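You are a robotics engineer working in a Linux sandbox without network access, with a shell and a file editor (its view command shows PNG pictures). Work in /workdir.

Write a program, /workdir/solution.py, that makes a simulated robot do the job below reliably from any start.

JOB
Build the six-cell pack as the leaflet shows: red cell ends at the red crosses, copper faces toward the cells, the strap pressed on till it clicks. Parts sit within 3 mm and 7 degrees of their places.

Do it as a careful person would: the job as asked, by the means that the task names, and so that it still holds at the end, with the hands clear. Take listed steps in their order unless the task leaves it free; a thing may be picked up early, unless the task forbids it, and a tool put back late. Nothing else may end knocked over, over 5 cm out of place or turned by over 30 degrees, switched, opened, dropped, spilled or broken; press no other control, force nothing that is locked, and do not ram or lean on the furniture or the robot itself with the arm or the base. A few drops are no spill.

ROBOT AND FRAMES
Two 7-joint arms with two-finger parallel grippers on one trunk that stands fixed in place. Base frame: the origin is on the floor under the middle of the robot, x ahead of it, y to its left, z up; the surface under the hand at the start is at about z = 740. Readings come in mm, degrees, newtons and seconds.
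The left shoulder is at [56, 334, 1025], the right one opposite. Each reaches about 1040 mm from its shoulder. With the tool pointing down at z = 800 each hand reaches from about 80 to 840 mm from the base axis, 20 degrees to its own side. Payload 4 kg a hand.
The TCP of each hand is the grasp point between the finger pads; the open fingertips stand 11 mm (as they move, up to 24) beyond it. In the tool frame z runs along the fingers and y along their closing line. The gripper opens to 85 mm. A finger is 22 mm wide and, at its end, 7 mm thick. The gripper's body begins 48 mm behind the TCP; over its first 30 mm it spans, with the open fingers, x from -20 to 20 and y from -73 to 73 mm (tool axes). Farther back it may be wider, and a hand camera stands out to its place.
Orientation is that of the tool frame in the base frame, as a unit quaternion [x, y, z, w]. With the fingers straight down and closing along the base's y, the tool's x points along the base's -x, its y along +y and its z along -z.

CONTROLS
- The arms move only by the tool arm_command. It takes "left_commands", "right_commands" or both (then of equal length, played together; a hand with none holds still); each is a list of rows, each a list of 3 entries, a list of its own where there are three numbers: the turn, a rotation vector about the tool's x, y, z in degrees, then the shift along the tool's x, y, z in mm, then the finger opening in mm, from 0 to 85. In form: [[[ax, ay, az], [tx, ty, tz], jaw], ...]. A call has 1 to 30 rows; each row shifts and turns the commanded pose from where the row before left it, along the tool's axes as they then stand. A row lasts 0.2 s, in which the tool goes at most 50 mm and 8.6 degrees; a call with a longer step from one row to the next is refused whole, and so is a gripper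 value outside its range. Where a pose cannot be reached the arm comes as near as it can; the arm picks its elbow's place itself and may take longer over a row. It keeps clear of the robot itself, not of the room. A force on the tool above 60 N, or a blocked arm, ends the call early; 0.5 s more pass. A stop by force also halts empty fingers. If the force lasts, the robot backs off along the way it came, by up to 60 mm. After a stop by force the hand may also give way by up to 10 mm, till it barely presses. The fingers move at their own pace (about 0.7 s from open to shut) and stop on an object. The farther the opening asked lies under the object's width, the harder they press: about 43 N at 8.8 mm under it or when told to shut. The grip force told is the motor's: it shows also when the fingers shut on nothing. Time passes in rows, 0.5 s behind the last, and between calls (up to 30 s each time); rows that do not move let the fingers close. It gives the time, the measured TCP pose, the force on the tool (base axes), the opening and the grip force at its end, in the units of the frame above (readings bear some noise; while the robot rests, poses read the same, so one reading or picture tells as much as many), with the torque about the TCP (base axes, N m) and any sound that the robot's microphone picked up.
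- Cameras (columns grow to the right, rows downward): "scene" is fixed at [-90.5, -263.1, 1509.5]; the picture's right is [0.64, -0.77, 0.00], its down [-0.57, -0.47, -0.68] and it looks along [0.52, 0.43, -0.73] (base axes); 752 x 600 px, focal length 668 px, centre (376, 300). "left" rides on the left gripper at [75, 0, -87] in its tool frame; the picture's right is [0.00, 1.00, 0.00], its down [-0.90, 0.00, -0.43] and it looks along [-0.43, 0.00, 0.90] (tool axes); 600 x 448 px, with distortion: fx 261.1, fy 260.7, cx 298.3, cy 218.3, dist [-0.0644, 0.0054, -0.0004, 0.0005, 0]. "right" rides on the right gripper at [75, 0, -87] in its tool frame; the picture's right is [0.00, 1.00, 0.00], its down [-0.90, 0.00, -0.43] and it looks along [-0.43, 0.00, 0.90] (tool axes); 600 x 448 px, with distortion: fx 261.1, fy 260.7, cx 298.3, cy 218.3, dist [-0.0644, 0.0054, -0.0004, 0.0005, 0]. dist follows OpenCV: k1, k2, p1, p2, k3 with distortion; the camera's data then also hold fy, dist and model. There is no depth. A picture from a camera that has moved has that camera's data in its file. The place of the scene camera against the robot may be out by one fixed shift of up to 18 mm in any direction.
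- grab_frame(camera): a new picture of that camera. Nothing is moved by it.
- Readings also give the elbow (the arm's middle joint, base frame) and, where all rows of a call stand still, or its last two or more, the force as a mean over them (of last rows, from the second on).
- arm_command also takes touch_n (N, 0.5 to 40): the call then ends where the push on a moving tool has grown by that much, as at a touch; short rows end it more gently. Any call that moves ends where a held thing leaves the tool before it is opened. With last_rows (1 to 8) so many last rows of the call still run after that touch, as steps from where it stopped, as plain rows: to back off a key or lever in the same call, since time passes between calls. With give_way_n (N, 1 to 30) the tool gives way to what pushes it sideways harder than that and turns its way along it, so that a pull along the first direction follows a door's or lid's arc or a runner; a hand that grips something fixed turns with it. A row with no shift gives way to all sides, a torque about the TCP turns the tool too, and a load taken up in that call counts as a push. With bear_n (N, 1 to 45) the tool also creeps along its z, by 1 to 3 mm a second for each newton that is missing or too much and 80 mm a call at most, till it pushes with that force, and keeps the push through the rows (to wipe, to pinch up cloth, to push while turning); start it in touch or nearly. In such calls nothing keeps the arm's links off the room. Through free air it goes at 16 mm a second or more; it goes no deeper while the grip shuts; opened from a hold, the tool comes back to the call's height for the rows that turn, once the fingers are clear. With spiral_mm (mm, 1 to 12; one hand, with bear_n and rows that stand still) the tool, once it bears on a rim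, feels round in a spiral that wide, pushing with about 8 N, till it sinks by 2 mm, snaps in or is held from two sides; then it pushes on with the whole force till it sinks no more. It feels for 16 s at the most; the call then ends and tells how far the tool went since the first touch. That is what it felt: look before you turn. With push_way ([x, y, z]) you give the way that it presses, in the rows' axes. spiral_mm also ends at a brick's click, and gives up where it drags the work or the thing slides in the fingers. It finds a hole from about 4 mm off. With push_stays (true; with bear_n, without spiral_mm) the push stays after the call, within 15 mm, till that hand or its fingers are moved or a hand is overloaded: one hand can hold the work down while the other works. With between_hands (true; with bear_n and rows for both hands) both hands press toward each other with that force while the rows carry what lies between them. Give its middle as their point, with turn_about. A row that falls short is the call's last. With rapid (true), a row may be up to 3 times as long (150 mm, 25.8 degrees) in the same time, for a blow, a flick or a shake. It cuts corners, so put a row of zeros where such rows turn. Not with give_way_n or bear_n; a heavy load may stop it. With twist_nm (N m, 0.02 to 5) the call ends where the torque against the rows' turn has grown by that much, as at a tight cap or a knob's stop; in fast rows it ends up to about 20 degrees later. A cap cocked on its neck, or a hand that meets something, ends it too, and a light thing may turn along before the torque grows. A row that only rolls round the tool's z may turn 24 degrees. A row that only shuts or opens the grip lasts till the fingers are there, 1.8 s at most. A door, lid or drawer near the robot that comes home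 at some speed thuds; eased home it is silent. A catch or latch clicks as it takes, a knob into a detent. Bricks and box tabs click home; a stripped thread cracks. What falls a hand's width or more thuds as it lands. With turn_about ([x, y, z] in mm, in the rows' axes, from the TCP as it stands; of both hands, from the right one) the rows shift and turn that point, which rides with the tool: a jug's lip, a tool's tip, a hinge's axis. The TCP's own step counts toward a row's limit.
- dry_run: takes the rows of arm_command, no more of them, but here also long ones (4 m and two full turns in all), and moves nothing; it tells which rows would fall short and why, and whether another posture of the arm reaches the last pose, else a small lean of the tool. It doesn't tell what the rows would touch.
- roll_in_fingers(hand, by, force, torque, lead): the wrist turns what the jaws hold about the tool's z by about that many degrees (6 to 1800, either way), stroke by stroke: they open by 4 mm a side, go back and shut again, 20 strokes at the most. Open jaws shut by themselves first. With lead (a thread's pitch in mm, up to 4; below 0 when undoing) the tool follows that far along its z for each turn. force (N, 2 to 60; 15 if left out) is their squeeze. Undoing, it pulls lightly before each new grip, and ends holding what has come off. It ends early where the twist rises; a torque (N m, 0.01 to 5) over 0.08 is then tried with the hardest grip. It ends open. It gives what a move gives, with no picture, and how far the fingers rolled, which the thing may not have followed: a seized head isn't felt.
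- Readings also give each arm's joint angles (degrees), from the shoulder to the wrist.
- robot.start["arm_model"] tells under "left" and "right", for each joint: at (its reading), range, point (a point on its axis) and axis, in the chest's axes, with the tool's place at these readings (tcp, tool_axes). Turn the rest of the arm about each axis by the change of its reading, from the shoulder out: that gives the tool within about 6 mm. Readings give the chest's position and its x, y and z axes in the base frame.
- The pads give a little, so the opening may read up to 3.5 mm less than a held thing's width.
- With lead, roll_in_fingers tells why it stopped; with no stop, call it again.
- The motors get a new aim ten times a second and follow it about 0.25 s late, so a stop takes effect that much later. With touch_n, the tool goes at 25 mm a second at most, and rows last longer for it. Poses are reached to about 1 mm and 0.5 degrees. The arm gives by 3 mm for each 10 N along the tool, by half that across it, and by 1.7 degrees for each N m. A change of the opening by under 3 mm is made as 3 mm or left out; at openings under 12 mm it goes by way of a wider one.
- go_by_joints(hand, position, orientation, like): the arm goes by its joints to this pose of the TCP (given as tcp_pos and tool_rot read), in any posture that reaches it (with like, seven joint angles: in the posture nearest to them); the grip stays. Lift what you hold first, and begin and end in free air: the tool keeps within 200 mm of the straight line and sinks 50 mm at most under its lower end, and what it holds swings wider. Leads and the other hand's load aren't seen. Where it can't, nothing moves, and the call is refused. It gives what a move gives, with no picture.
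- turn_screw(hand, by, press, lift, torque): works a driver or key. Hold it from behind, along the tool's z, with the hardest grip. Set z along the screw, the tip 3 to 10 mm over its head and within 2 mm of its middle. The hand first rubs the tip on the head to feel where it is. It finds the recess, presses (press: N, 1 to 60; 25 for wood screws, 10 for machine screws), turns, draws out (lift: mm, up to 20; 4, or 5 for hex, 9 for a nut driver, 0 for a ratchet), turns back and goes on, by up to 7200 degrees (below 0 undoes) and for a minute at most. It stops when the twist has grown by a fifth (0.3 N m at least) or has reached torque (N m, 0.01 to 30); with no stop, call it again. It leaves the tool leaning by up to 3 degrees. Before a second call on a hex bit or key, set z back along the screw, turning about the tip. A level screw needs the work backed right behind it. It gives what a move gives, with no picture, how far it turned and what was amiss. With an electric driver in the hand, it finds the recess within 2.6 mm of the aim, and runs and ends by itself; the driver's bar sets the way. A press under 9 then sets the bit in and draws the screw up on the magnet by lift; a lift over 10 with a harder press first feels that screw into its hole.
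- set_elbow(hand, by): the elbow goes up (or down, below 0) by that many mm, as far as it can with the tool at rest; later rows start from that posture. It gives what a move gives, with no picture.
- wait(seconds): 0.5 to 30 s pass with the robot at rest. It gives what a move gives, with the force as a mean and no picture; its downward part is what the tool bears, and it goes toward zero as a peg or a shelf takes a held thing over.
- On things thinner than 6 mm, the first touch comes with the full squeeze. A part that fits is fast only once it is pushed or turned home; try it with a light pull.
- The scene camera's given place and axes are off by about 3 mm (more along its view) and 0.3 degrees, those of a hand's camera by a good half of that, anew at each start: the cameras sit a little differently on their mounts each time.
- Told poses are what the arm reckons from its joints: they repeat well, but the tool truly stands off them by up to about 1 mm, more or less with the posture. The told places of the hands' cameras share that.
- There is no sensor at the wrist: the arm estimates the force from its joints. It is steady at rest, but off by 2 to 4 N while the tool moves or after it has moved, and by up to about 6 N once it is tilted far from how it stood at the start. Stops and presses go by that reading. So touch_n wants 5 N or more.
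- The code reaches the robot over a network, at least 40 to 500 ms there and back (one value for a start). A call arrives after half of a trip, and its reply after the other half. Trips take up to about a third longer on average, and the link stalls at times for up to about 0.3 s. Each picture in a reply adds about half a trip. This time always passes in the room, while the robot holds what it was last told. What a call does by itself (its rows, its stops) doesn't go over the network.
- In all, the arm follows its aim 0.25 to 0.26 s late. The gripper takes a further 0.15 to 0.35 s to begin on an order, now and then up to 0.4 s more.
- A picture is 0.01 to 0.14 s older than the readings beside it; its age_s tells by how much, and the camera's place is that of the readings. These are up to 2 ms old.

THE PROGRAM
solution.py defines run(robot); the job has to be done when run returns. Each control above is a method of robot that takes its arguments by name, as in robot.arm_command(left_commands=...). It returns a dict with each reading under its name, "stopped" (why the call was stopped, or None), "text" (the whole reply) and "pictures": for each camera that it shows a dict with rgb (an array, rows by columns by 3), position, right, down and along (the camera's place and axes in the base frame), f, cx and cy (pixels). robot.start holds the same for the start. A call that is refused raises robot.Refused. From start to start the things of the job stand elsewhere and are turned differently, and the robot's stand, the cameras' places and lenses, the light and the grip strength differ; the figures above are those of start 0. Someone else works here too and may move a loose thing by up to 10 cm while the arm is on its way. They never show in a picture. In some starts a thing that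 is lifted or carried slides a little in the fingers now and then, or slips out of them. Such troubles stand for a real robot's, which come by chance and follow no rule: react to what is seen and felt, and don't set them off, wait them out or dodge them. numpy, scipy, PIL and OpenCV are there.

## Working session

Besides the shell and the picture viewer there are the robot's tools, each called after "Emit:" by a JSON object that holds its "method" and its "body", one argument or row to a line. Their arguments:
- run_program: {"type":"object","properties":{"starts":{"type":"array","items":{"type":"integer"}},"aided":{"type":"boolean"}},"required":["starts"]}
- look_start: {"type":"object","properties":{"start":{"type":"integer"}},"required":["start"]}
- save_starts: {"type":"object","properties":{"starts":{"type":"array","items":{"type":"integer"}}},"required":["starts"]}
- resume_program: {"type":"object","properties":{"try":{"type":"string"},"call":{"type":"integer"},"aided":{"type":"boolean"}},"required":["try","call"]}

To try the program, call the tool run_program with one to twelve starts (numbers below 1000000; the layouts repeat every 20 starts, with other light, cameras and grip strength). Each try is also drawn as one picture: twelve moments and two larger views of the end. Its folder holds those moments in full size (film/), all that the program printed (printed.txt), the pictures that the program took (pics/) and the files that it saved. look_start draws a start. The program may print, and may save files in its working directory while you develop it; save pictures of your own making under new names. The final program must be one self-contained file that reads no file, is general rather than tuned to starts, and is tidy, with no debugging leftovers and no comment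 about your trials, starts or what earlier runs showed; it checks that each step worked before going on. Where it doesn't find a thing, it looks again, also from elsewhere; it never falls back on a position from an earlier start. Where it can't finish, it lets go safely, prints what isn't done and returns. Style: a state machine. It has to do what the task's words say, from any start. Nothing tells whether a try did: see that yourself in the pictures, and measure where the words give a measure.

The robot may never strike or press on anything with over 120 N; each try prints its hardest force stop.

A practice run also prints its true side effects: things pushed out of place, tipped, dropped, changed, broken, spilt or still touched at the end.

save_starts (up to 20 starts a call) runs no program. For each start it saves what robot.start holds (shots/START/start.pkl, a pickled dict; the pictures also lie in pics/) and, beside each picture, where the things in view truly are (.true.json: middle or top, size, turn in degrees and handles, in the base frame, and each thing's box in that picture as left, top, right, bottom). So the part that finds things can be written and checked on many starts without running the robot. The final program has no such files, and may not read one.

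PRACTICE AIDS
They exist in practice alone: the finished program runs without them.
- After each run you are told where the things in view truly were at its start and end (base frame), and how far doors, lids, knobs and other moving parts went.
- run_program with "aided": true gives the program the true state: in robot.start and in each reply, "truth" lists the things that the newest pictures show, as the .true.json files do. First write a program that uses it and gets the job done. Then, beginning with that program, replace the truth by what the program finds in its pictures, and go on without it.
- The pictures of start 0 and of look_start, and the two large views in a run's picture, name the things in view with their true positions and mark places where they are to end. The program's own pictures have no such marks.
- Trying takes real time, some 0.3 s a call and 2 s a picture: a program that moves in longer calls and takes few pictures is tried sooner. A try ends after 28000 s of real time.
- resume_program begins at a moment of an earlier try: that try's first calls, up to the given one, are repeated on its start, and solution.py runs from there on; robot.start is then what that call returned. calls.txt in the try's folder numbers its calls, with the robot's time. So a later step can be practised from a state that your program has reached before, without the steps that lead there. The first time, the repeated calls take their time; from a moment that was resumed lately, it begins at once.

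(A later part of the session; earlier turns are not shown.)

```bash
cd /workdir && cat src/e_find.py src/f_room.py
```

```text
# ---------------------------------------------------------------- finding parts

GRID = 2.0


def rests(shape):
    """The ways a part can rest: on the table, on a board, or on the cells."""
    supports = [np.eye(4), shift(z=BOARD_HEIGHT), shift(z=FLOOR + 2 * CELL_RADIUS)]
    if shape in CONTACTS:
        return supports[:2] + [support @ shift(z=HALF_THICK) @ turn(x=90) for support in supports]
    if shape is CELL:
        return [support @ shift(z=CELL_RADIUS) for support in supports]
    return supports if shape is STRAP else supports[:1]


def body_colour(shape):
    return "pack" if shape.name == "cradle" else shape.colour


def best_views(views, point, count):
    """The nearest views that show the point, from places that differ."""
    ring = point + np.c_[np.vstack([circle(14.0, 6), (0, 0)]), np.zeros(7)]
    ranked = sorted((np.linalg.norm(view.eye - point) + 400.0 * (1.0 - shown), index)
                    for index, view in enumerate(views)
                    for shown in [pick(view.clear, view.project(ring)).mean()] if shown > 0.55)
    chosen = []
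    for _, index in ranked:
        if all(np.linalg.norm(views[index].eye - view.eye) > 40.0 for view in chosen):
            chosen.append(views[index])
    return chosen[:count]


def coverage(view, parts):
    covered = np.zeros(view.size[::-1], np.uint8)
    for part in parts:
        covered |= view.silhouette(part.shape.solids, part.pose)
    return covered


def unexplained(view, known):
    """The mask of the pixels that show neither the hand nor one of the known parts."""
    return view.clear * (cv2.dilate(coverage(view, known), np.ones((3, 3), np.uint8)) == 0)


def seeds(shape, valid, area, thorough):
    """Places where all views show the shape's colour a little above the table, over a fitting area."""
    corner = (area[0], area[2])
    size = (int((area[1] - area[0]) / GRID), int((area[3] - area[2]) / GRID))
    coloured = {view: view.mask(body_colour(shape)) * mask for view, mask in valid.items()}
    agreed = np.zeros(size, np.float32)
    for height in (6.0, 13.0, 20.0, 32.0):
        shown, seen = (sum(view.onto_plane(image, TABLE_Z + height, corner, GRID, size) for view, image in images.items())
                       for images in (coloured, valid))
        agreed = np.maximum(agreed, cv2.blur(shown / (seen + 0.25), (3, 3)))
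    labels, _ = ndimage.label(agreed > 0.62)
    thin, middle, long = np.sort(np.ptp(shape.corners, axis=0))
    places = []
    for label, window in enumerate(ndimage.find_objects(labels), 1):
        cells = (np.argwhere(labels[window] == label) + (window[0].start, window[1].start)) * GRID + corner
        if not 0.3 * thin * long < len(cells) * GRID ** 2 < (9.0 if thorough else 2.5) * middle * long:
            continue
        while len(cells) * GRID ** 2 > 0.2 * thin * long:
            places.append(cells[np.linalg.norm(cells - cells.mean(axis=0), axis=1).argmin()])
            cells = cells[np.linalg.norm(cells - places[-1], axis=1) > 1.2 * shape.radius]
    return places


def guesses(shape, views, valid, place):
    """The best pose near the place for each way of resting, by the overlap of the silhouettes."""
    large = shape.radius > 50
    cell = 4.0 if large else GRID
    half, spare = int(1.2 * shape.radius / cell) + 8, int(min(0.9 * shape.radius, 60.0) / cell)
    z = TABLE_Z + 12.0
    evidence = []
    for view, mask in zip(views, valid):
        signed = (2.0 * view.mask(body_colour(shape)) - 1.0) * mask
        evidence.append(view.onto_plane(signed, z, place - cell * (half + spare), cell, (2 * (half + spare) + 1,) * 2))
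    found = []
    for rest in rests(shape):
        symmetric = rest[2, 2] > 0.5
        trials = []
        for yaw in np.arange(0, 180 if symmetric else 360, 6 if large else 18):
            pose = shift(*place, TABLE_Z) @ turn(z=yaw) @ rest
            pose = shift(*(place - carry(pose, shape.centre)[:2])) @ pose
            overlap = 0.0
            for view, signed in zip(views, evidence):
                stamp = np.zeros((2 * half + 1,) * 2, np.uint8)
                for solid in shape.hull:
                    corners = carry(pose, solid.corners) - view.eye
                    shadow = view.eye[:2] + corners[:, :2] * (z - view.eye[2]) / corners[:, 2:]
                    fill_hull(stamp, ((shadow - place) / cell + half)[:, ::-1])
                stamp = 1.7 * stamp - 0.7 * cv2.dilate(stamp, np.ones((5, 5), np.uint8))
                overlap = overlap + cv2.matchTemplate(signed, stamp.astype(np.float32), cv2.TM_CCORR)
            offset = np.array(np.unravel_index(overlap.argmax(), overlap.shape)) - spare
            trials.append((overlap.max(), shift(*(cell * offset)) @ pose))
        found.append(max(trials, key=lambda trial: trial[0]))
    return [Part(shape, pose) for _, pose in sorted(found, key=lambda trial: -trial[0])]


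def filling(part, views, others):
    """The share of the part's silhouettes that does not show bare wood or a wrong colour."""
    shown = seen = 0.0
    points = carry(part.pose, part.shape.core)
    for view in views:
        pixels = view.project(points)
        weights = pick(view.clear, pixels)
        for other in neighbours(part, others):
            weights *= ~other.shape.hides(other.pose, points, view.eye)
        shown += (weights * ramp(pick(view.mask(body_colour(part.shape)), pixels), 0.2, 0.6)).sum()
        seen += weights.sum()
    return shown / max(seen, 1.0)


def settle(part, views, others, wobble):
    """Fits the part, turns it the way its patches tell, and gives how well it then matches, 0 to 1."""
    views = copies(views)
    slack = {"cradle": LEVEL, "strap": (15.0, 15.0, 3.0, 2.0, 2.0, 10.0)}.get(part.shape.name, LOOSE)
    share, _ = fit(part, views, others, slack, wobble=wobble, reaches=(7, 4))
    if share < 0.2:
        return 0.0
    if sense(part, views, others) < 0:
        part.pose = part.pose @ turn(z=180)
    share, count = fit(part, views, others, slack, wobble=wobble, reaches=(4, 2.5, 2.5))
    if part.shape is CELL:
        part.pose = level_cell(part.pose)
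    lowest = carry(part.pose, part.shape.corners)[:, 2].min() - TABLE_Z
    return share * filling(part, views, others) * ramp(count, 10, 40) * ramp(lowest, -10.0, -5.0)


def level_cell(pose):
    """The cell's pose, rolled so that its z axis points up."""
    return pose @ turn(x=-math.degrees(math.atan2(pose[2, 1], pose[2, 2])))


def find(shape, views, known, area=BENCH, thorough=False, allowed=lambda place: True):
    """Parts of this shape that the views show besides the known ones, each with its match; best first."""
    valid = {view: unexplained(view, known) for view in views}
    found = []
    for place in filter(allowed, seeds(shape, valid, area, thorough)):
        near = best_views(views, np.r_[place, TABLE_Z + 12.0], 5)
        fresh = [part for _, part in found]
        if len(near) < 2 or any(np.linalg.norm(part.centre[:2] - place) < 10.0 for part in fresh):
            continue
        masks = [valid[view] * unexplained(view, fresh) for view in near[:3]]
        match, best = 0.0, None
        for part in guesses(shape, near[:3], masks, place)[:2]:
            if match < 0.85 and filling(part, near, known + fresh) > 0.6:
                match, best = max((match, best), (settle(part, near, known + fresh, SHAKY), part), key=lambda t: t[0])
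        if match > 0.3 and not any(overlaps(best, other) for other in known + fresh):
            found.append((match, best))
    return sorted(found, key=lambda trial: -trial[0])


def overlaps(part, other):
    points = carry(inverse(other.pose) @ part.pose, part.shape.core)
    return np.mean(np.min([solid.distance(points) for solid in other.shape.solids], axis=0) < 0.0) > 0.25


# ---------------------------------------------------------------- what stands on the bench

class Bench:
    """Maps of the table: the leaflets, the boards, and how high the other kits' things may be."""

    AREA, CELL = (100.0, 940.0, -720.0, 720.0), 3.0
    LEVELS = np.r_[2.0:62.0:4.0, 62.0:134.0:6.0]
    LEAFLET_WIDTH = 420.0
    LEAFLET = ((-2.0, 0.0), (125.0, 270.0), (195.0, 0.0))      # its section: depth behind the foot, height

    def __init__(self, views):
        self.corner = np.array(self.AREA[::2])
        self.size = tuple(int((high - low) / self.CELL) for low, high in (self.AREA[:2], self.AREA[2:]))
        self.places = self.corner + self.CELL * np.moveaxis(np.indices(self.size), 0, -1)
        self.free = np.zeros((len(self.LEVELS),) + self.size, bool)
        self.brown, self.wood = np.zeros((2,) + self.size, np.float32)
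        self.leaflets = self.find_leaflets(views)
        self.slopes = np.zeros(self.size, np.float32)
        for foot, length in self.leaflets:
            depth, along, _ = np.moveaxis(carry(inverse(foot), np.dstack([self.places, self.slopes])), -1, 0)
            height = np.interp(depth, *zip(*self.LEAFLET)) * (along > -self.CELL) * (along < length + self.CELL)
            self.slopes = np.maximum(self.slopes, height.astype(np.float32))

    def lay(self, view, image, height=0.0):
        return view.onto_plane(image, TABLE_Z + height, self.corner, self.CELL, self.size)

    def cells(self, points):
        index = np.round((points[..., :2] - self.corner) / self.CELL).astype(int)
        return tuple(np.moveaxis(np.clip(index, 0, np.array(self.size) - 1), -1, 0))

    def find_leaflets(self, views):
        """Each leaflet's foot: a frame at its right end with y along it, and its length."""
        seen = sum(self.lay(view, view.clear) for view in views) + 0.1
        paper, wood = (sum(self.lay(view, view.clear * view.mask(name)) for view in views) / seen
                       for name in ("paper", "wood"))
        bare = np.minimum(wood, 1.0 - paper)

        def ahead(image, depth):
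            rows = int(depth / self.CELL) // 2
            return ndimage.uniform_filter1d(image, 2 * rows + 1, axis=0, origin=-rows)

        sheet = ((paper > 0.6) & (ahead(paper, 12.0) > 0.6) & (ahead(paper, 130.0) > 0.4)
                 & (ahead(bare, 130.0) < 0.17) & (self.places[..., 0] > 400.0))
        columns = np.flatnonzero(sheet.any(axis=0))
        points = self.places[sheet.argmax(axis=0)[columns], columns] - (self.CELL, 0.0)
        leaflets = []
        while len(points) > 30:
            runs = []
            for a, b in zip(points[::3], points[20::3]):
                slope = np.clip((b[0] - a[0]) / (b[1] - a[1]), -0.5, 0.5)
                on_line = points[np.abs(points[:, 0] - a[0] - slope * (points[:, 1] - a[1])) < 4.0]
                runs += np.split(on_line, np.flatnonzero(np.diff(on_line[:, 1]) > 36.0) + 1)
            run = max(runs, key=len)
            if len(run) < 25:
                break
            slope, offset = np.polyfit(run[:, 1], run[:, 0], 1)
            ends = [run[0, 1], run[-1, 1]]
            for end, step in ((0, -self.CELL), (1, self.CELL)):
                while ends[1] - ends[0] < self.LEAFLET_WIDTH and bare[self.cells(
                        np.array([offset + slope * ends[end] + 20.0, ends[end]]))] < 0.3:
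                    ends[end] += step
            foot = shift(offset + slope * ends[0], ends[0], TABLE_Z) @ turn(z=-math.degrees(math.atan(slope)))
            leaflets.append((foot, (ends[1] - ends[0]) * math.hypot(1.0, slope)))
            points = points[(points[:, 1] < ends[0] - 12.0) | (points[:, 1] > ends[1] + 12.0)]
        return leaflets

    def learn(self, view, known):
        """Space holds no strange thing where the view sees wood or a known thing through it."""
        covered = coverage(view, known)
        for foot, length in self.leaflets:
            sheet = Solid([(depth, y, height) for depth, height in self.LEAFLET for y in (-4.0, length + 4.0)])
            covered |= view.silhouette([sheet], foot)
        covered = cv2.dilate(covered, DISC) > 0
        bright = view.tints[0]
        wood = (view.mask("wood") > 0.5) | (view.rgb[..., 1] > 240) & (view.tints[2] > 0.06)
        even = wood & (bright > 0.7 * cv2.morphologyEx(bright, cv2.MORPH_CLOSE, np.ones((11, 11), np.uint8)))
        low, high = (cv2.erode(255 * ((mask | covered) * view.clear).astype(np.uint8), np.ones((size, size), np.uint8))
                     for mask, size in ((wood, 3), (even, 5)))
        for free, height in zip(self.free, self.LEVELS):
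            if TABLE_Z + height < view.eye[2] - 50.0:
                free |= self.lay(view, low if height < 16.0 else high, height) > 250
        bare = cv2.erode(view.clear * (wood & ~covered), np.ones((5, 5), np.uint8))
        self.wood += self.lay(view, bare, BOARD_HEIGHT)
        self.brown += self.lay(view, bare * view.mask("brown"), BOARD_HEIGHT)

    def boards(self):
        brown = cv2.GaussianBlur(self.brown, (0, 0), 1.3) > 0.45 * cv2.GaussianBlur(self.wood, (0, 0), 1.3) + 0.02
        return cv2.morphologyEx(brown.astype(np.uint8), cv2.MORPH_OPEN, np.ones((5, 5), np.uint8)) > 0

    def off_table(self):
        labels, _ = ndimage.label(~self.free[0])
        return np.isin(labels, labels[0][labels[0] > 0])

    def heights(self):
        """The height of the leaflets and of strange things: of what is not free and stands on the table."""
        heights = self.slopes
        on_table = ~ndimage.binary_dilation(self.off_table(), iterations=6)
        standing = on_table
        for free, height in zip(self.free, self.LEVELS):
            standing = ~free & (on_table if height < 24.0 else ndimage.binary_dilation(standing))
            heights = np.maximum(heights, (height + 3.0) * standing)
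        return heights.astype(np.float32)


class Terrain:
    """Tells how much room there is between some points and what stands on the bench."""

    MARGINS = (0.0, 3.0, 6.0, 12.0, 21.0)

    def __init__(self, bench, parts):
        self.bench = bench
        self.ground = BOARD_HEIGHT * bench.boards()
        self.things = bench.heights()
        for part in parts:
            for solid in part.shape.solids:
                corners = carry(part.pose, solid.corners)
                footprint = np.zeros(bench.size, np.uint8)
                fill_hull(footprint, ((corners[:, :2] - bench.corner) / bench.CELL)[:, ::-1])
                self.things = np.maximum(self.things, footprint * np.float32(corners[:, 2].max() - TABLE_Z))
        layers = []
        for margin in self.MARGINS:
            disc = cv2.getStructuringElement(cv2.MORPH_ELLIPSE, (2 * round(margin / bench.CELL) + 1,) * 2)
            layers.append(TABLE_Z + cv2.dilate(np.where(self.things > 0, self.things + 0.7 * margin, -50.0), disc))
        self.layers = np.dstack(layers)

    def room(self, points):
        """The widest margin that the points keep; below 0, how deep they stick in something."""
        depths = (self.layers[self.bench.cells(points)] - points[:, 2:]).max(axis=0)
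        return -depths[0] if depths[0] > 0 else self.MARGINS[np.sum(depths <= 0) - 1]

    def above_ground(self, points):
        return (points[:, 2] - TABLE_Z - self.ground[self.bench.cells(points)]).min()

    def free_spots(self, radius):
        """Some places on the near part of the table with so much bare wood around them."""
        bare = (self.things == 0) & (self.ground == 0) & ~self.bench.off_table()
        x, y = np.moveaxis(self.bench.places, -1, 0)
        space = ndimage.distance_transform_edt(bare) * self.bench.CELL * (x > 250) * (x < 520) * (np.abs(y) < 330)
        merit = np.where(space > min(radius, space.max() - 3.0), np.minimum(space, radius + 45.0) + 0.03 * x, 0.0)
        spots = []
        while merit.any() and len(spots) < 5:
            spots.append(self.bench.places[np.unravel_index(merit.argmax(), merit.shape)])
            merit[np.linalg.norm(self.bench.places - spots[-1], axis=-1) < 90.0] = 0.0
        return spots
```

```bash
cd /workdir && cat src/g_arm.py src/h_plan.py
```

```text
# ---------------------------------------------------------------- arms

class Trouble(Exception):
    """A step did not work; the state machine looks again and goes on from what it sees."""


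class Arm:
    """One arm: where it can go with its elbow up, and straight moves of its tool."""

    ROW_MM, ROW_DEGREES, ROWS_PER_CALL = 40.0, 8.0, 30
    ROLL_LIMIT, TOUCH = 170.0, 7.0

    def __init__(self, robot, readings, name):
        self.robot, self.readings, self.name = robot, readings, name
        model = robot.start["arm_model"][name]
        joints = np.array(model["point"], float)
        self.shoulder = robot.start["chest position"] + joints[1] @ np.array(robot.start["chest axes"])
        self.upper = np.linalg.norm(joints[3] - joints[1])
        self.fore = np.linalg.norm(joints[5] - joints[3])
        self.hand = np.linalg.norm(model["tcp"] - joints[5])
        self.mirror = np.sign(model["axis"][0][2])
        self.side = np.sign(self.shoulder[1])
        self.jaw, self.held_width = OPEN, None
        self.camera = Camera()

    def reading(self, name):
        return self.readings[f"{self.name}_{name}"]

    @property
    def pose(self):
        pose = shift(*self.reading("tcp_pos"))
        pose[:3, :3] = Rotation.from_quat(self.reading("tool_rot")).as_matrix()
        return pose

    @property
    def width(self):
        return self.reading("gripper_width")

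    def posture(self, pose):
        """(elbow place, wrist roll) for a tool pose, or None where it is not well in reach."""
        axis = pose[:3, 2]
        wrist = pose[:3, 3] - self.hand * axis
        span = wrist - self.shoulder
        reach, level = np.linalg.norm(span), math.hypot(span[0], span[1])
        if not 262.0 < reach < self.upper + self.fore - 14.0 or level < 190.0 or span[0] < 60.0:
            return None
        rise = math.atan2(span[2], level) + math.acos(
            (self.upper ** 2 + reach ** 2 - self.fore ** 2) / (2 * self.upper * reach))
        outward = np.array([span[0] / level, span[1] / level, 0.0])
        elbow = self.shoulder + self.upper * (math.cos(rise) * outward + [0, 0, math.sin(rise)])
        forearm = unit(wrist - elbow)
        hinge = unit(np.cross(forearm, axis))
        swivel = angle_between(hinge, [-outward[1], outward[0], 0.0])
        if not 22.0 < angle_between(forearm, axis) < 110.0 or swivel > 115.0:
            return None
        return elbow, math.degrees(math.atan2(-hinge @ pose[:3, 0], -hinge @ pose[:3, 1]))

    def reaches(self, pose):
        posture = self.posture(pose)
        return posture is not None and abs(posture[1]) < self.ROLL_LIMIT

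    def strain(self, pose):
        """A cost for coming near the ends of the arm's range."""
        if not self.reaches(pose):
            return math.inf
        reach = np.linalg.norm(pose[:3, 3] - self.hand * pose[:3, 2] - self.shoulder)
        return (12.0 * ramp(abs(self.posture(pose)[1]), 150.0, self.ROLL_LIMIT) + 12.0 * ramp(reach, 600.0, 720.0)
                + 12.0 * ramp(reach, 320.0, 260.0))

    def hub(self, pose):
        """A pose in the same direction, with the fingers down, at a height and distance that come easy."""
        outward = pose[:2, 3] - self.shoulder[:2]
        place = self.shoulder[:2] + unit(outward) * np.clip(np.linalg.norm(outward), 350.0, 470.0)
        return fingers_down(*place, max(pose[2, 3], 930.0), heading(pose[:3, 1]) - 90.0)

    def routes(self, goal):
        """Ways to the goal that the arm can follow, the lowest first: up, across and down, as legs of poses."""
        start = self.pose
        for by_hub, floor in itertools.product((False, True), TABLE_Z + np.array([0, 70, 95, 125, 165, 210, 260])):
            first, last = (at_height(pose, max(pose[2, 3], floor)) for pose in (start, goal))
            stops = [start, first] + ([self.hub(first), self.hub(last)] if by_hub else []) + [last, goal]
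            for turns in (0, 1, -1):
                legs = [self.line(a, b, turns * (index == len(stops) // 2 - 1))
                        for index, (a, b) in enumerate(zip(stops, stops[1:]))]
                if self.can_follow(start, sum(legs, []), self.roll):
                    yield legs
                    break

    def line(self, start, goal, turns=0, step=ROW_MM):
        """Poses on the straight way to goal, with so many more whole turns about the vertical."""
        change = goal[:3, :3] @ start[:3, :3].T
        yaw = math.degrees(math.atan2(change[1, 0] - change[0, 1], change[0, 0] + change[1, 1])) + 360 * turns
        lean = rotation_vector(inverse(start) @ turn(z=-yaw) @ goal)
        way = goal[:3, 3] - start[:3, 3]
        count = max(1, math.ceil(np.linalg.norm(way) / step),
                    math.ceil((abs(yaw) + np.linalg.norm(lean)) / self.ROW_DEGREES))
        poses = []
        for share in np.arange(1, count + 1) / count:
            pose = turn(z=share * yaw) @ start @ turn(*(share * lean))
            pose[:3, 3] = start[:3, 3] + share * way
            poses.append(pose)
        return poses

    def can_follow(self, start, poses, roll=None):
        """Whether the arm stays in reach and its wrist ends unwound; roll is the wrist's at start."""
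        first = self.posture(start)
        if roll is None:
            if first is None:
                return False
            roll = first[1]
        limit = max(self.ROLL_LIMIT + 4.0, abs(roll + wrap(first[1] - roll)) + 6.0 if first else 0.0)
        for pose in poses:
            posture = self.posture(pose)
            if posture is None:
                return False
            roll += wrap(posture[1] - roll)
            if abs(roll) > limit:
                return False
        return abs(roll) < self.ROLL_LIMIT + 4.0

    @property
    def roll(self):
        return -self.mirror * self.reading("joint angles")[6]

    def note(self, reply):
        """Takes in a reply's readings; gives the reason of a stop, if any."""
        self.readings.update(reply)
        if self.held_width and self.width < self.held_width - 4.0:
            raise Trouble("the part left the fingers")
        return reply["stopped"]

    def send(self, rows, **options):
        return self.note(self.robot.arm_command(**{f"{self.name}_commands": rows}, **options))

    def wait(self, seconds=0.5):
        self.note(self.robot.wait(seconds=seconds))

    def follow(self, poses, rest=0, **options):
        """Runs through the poses, then stands for some rows; gives the reason of a stop, if any."""
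        rows, last = [], self.pose
        for pose in poses:
            step = inverse(last) @ pose
            rows.append([rotation_vector(step).tolist(), step[:3, 3].tolist(), self.jaw])
            last = pose
        rows += [[[0, 0, 0], [0, 0, 0], self.jaw]] * rest
        for first in range(0, len(rows), self.ROWS_PER_CALL):
            stopped = self.send(rows[first:first + self.ROWS_PER_CALL], **options)
            if stopped:
                return stopped
        return None

    def move(self, goal, step=ROW_MM, rest=1, **options):
        return self.follow(self.line(self.pose, goal, step=step), rest, **options)

    def rise(self, height, step=10.0):
        return self.move(shift(z=height) @ self.pose, step)

    def feel_to(self, goal, step=2.0):
        """Moves slowly until a touch; gives how far above the goal the tool ended."""
        if self.move(goal, step, rest=0, touch_n=self.TOUCH):
            self.wait()
        return self.pose[2, 3] - goal[2, 3]

    def set_jaw(self, width):
        self.jaw, self.held_width = float(width), None
        self.follow([], rest=1)

    def raise_elbow(self):
        posture = self.posture(self.pose)
        if posture is not None and np.linalg.norm(posture[0] - self.reading("elbow")) > 130.0:
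            lack = posture[0][2] - self.reading("elbow")[2]
            try:
                self.note(self.robot.set_elbow(hand=self.name, by=float(max(lack, 20.0))))
            except self.robot.Refused:
                pass

    def look(self):
        """A picture from the hand's camera, with the arm at rest."""
        self.wait()
        picture = self.robot.grab_frame(camera=self.name)["pictures"][self.name]
        return View(self.camera, picture, self.pose, self.width)


# ---------------------------------------------------------------- grips and plans

@dataclass(eq=False)
class Grip:
    tool: np.ndarray        # the tool's pose in the part's frame
    width: float
    seats: bool             # whether the part can go into its seat when held like this

    @property
    def opening(self):
        return self.width + 15.0


def grip_pair(across, approach, tips, width, seats=False):
    """The two grips, half a turn apart, that close along across with the fingertips at tips."""
    pair = []
    for sign in (1, -1):
        tool = shift(*(np.array(tips, float) - fingertip(width) * np.array(approach)))
        tool[:3, :3] = np.array([np.cross(sign * np.array(across), approach), sign * np.array(across), approach]).T
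        pair.append(Grip(tool, width, seats))
    return pair


@lru_cache(maxsize=None)
def grips(shape):
    x, y, z = np.eye(3)
    if shape is CELL:
        return grip_pair(x, -z, (0, 0, -4.5), 2 * CELL_HALF, True) + grip_pair(y, -z, (0, 0, -6), 2 * CELL_RADIUS)
    if shape is STRAP:
        tips = (0, 0, STRAP_THICK + 1.5)
        return grip_pair(x, -z, tips, 2 * RIB_HALF, True) + grip_pair(y, -z, tips, 8.0)
    length, tab = (np.ptp(solid.corners[:, 0]) for solid in shape.hull)
    height, low, tips = shape.corners[:, 2].max(), 1.2 - HALF_THICK, (0, 0, BODY_HEIGHT + 2.0)
    found = grip_pair(x, -z, tips, tab, True) + grip_pair(y, -z, tips, 2 * HALF_THICK)
    for face in (1, -1):
        # Slanted grips on the body's ends clear the table both while the part lies and once it stands.
        for sine, cosine in ((math.sin(angle), math.cos(angle)) for angle in np.radians([35.0, 55.0, 90.0])):
            tips = (0, face * (low + 11.0 * cosine), 2.0 + 11.0 * sine)
            found += grip_pair(x, (0, -face * sine, -cosine), tips, length)
        found += grip_pair(z, -face * y, (0, face * low, height / 2), height)
        found += grip_pair(x, -face * y, (0, face * low, BODY_HEIGHT + 13.0), tab)
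    return found


@dataclass
class Move:
    """Take a part and bring it to its seat or, where there is none, to a pose on the table."""
    cost: float
    arm: Arm
    grip: Grip
    target: np.ndarray
    seat: Part = None
    part: Part = None
    tool: np.ndarray = None


def in_cradle(part, pack):
    return np.all(np.abs(carry(inverse(pack.pose), part.centre)[:2]) < (40.0, 100.0))


class Planner:
    """Chooses the arm and the grip for one part, and a stop on the table where one grip won't do."""

    ROOM_COSTS = ((-6.0, 400.0), (-0.01, 150.0), (0.0, 70.0), (3.0, 30.0), (6.0, 10.0), (12.0, 3.0), (21.0, 0.0))
    REGRIP, CHANGE_OF_ARM = 45.0, 8.0

    def __init__(self, job, part):
        self.part, self.arms, self.active, self.failed = part, job.arms, job.active, job.failed_holds
        others = [other for other in job.loose if other is not part]
        self.terrain, self.around_pack = Terrain(job.bench, others + [job.pack]), Terrain(job.bench, others)
        self.picks = self.holds(part.pose, in_cradle(part, job.pack))

    def holds(self, pose, inside=False):
        """For each arm and grip that can hold the part at this pose: a cost and the tool's pose."""
        found = {}
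        for grip in grips(self.part.shape):
            tool = pose @ grip.tool
            if tool[2, 2] > -0.42:
                continue
            sunk = 0.8 - self.terrain.above_ground(carry(tool, pad_points(grip.width)))
            tool = shift(z=max(sunk, 0.0)) @ tool
            strains = {arm: arm.strain(tool) + arm.strain(shift(z=55.0) @ tool) for arm in self.arms}
            if sunk > 4.0 or min(strains.values()) == math.inf:
                continue
            hand = carry(tool, hand_points(grip.opening))
            terrain = self.around_pack if inside and grip.seats else self.terrain
            room = min(terrain.room(hand), terrain.room(carry(tool, pad_points(grip.width))))
            if room < self.ROOM_COSTS[0][0] or terrain.above_ground(hand[len(pad_points(grip.opening)):]) < 6.0:
                continue
            cost = np.interp(room, *zip(*self.ROOM_COSTS)) + 8.0 * max(sunk, 0.0) + 20.0 * (1.0 + tool[2, 2])
            found.update({(arm, grip): (cost + strain, tool) for arm, strain in strains.items() if strain < math.inf})
        return found

    def stops(self):
        """Poses on free spots of the table, each with the holds that work there."""
        shape, pose = self.part.shape, self.part.pose
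        attitudes = rests(shape)[:1]
        if shape in CONTACTS and abs(pose[2, 1]) > 0.7:
            attitudes.append(shift(z=HALF_THICK + 1.0) @ turn(x=math.copysign(90.0, pose[2, 1])))
        for spot, yaw, attitude in itertools.product(self.terrain.free_spots(shape.radius + 18.0),
                                                     range(0, 360, 30), attitudes):
            rest = turn(z=yaw) @ attitude
            rest = shift(*(spot - carry(rest, shape.centre)[:2]), TABLE_Z) @ rest
            yield rest, self.holds(rest)

    def best(self, endings):
        moves = [replace(ending, part=self.part, tool=self.picks[hold][1],
                         cost=ending.cost + self.picks[hold][0] + self.CHANGE_OF_ARM * (ending.arm is not self.active)
                         + 60.0 * self.failed.count((self.part, *hold)))
                 for hold, ending in endings.items() if hold in self.picks]
        return min(moves, key=lambda move: move.cost, default=None)

    def seatings(self, seat, pack):
        endings = {}
        for half_turn in (0, 180) if seat.shape is STRAP else (0,):
            target = pack.pose @ seat.pose @ turn(z=half_turn)
            for (arm, grip), (cost, tool) in self.holds(target, inside=True).items():
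                cost += 10.0 * (tool[0, 0] > 0.5)       # the camera sees the cradle best from the near side
                if grip.seats and ((arm, grip) not in endings or cost < endings[arm, grip].cost):
                    endings[arm, grip] = Move(cost, arm, grip, target, seat)
        return endings

    def direct(self, seat, pack):
        return self.best(self.seatings(seat, pack))

    def by_stops(self, seat, pack):
        """The first move of the cheapest way to the seat, with up to two stops on the table."""
        endings, stops = self.seatings(seat, pack), list(self.stops())
        for rest, holds in stops * 2:
            onward = min((cost + endings[hold].cost for hold, (cost, _) in holds.items() if hold in endings),
                         default=math.inf)
            self.offer(endings, rest, holds, onward + self.REGRIP)
        return self.best(endings)

    def aside(self):
        """A move that just takes the part out of the way."""
        endings = {}
        for rest, holds in self.stops():
            if np.linalg.norm(carry(rest, self.part.shape.centre) - self.part.centre) > 60.0:
                self.offer(endings, rest, holds, 0.0)
        return self.best(endings)

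    @staticmethod
    def offer(endings, rest, holds, onward):
        for hold, (cost, _) in holds.items():
            if cost + onward < (endings[hold].cost if hold in endings else math.inf):
                endings[hold] = Move(cost + onward, *hold, rest)
```

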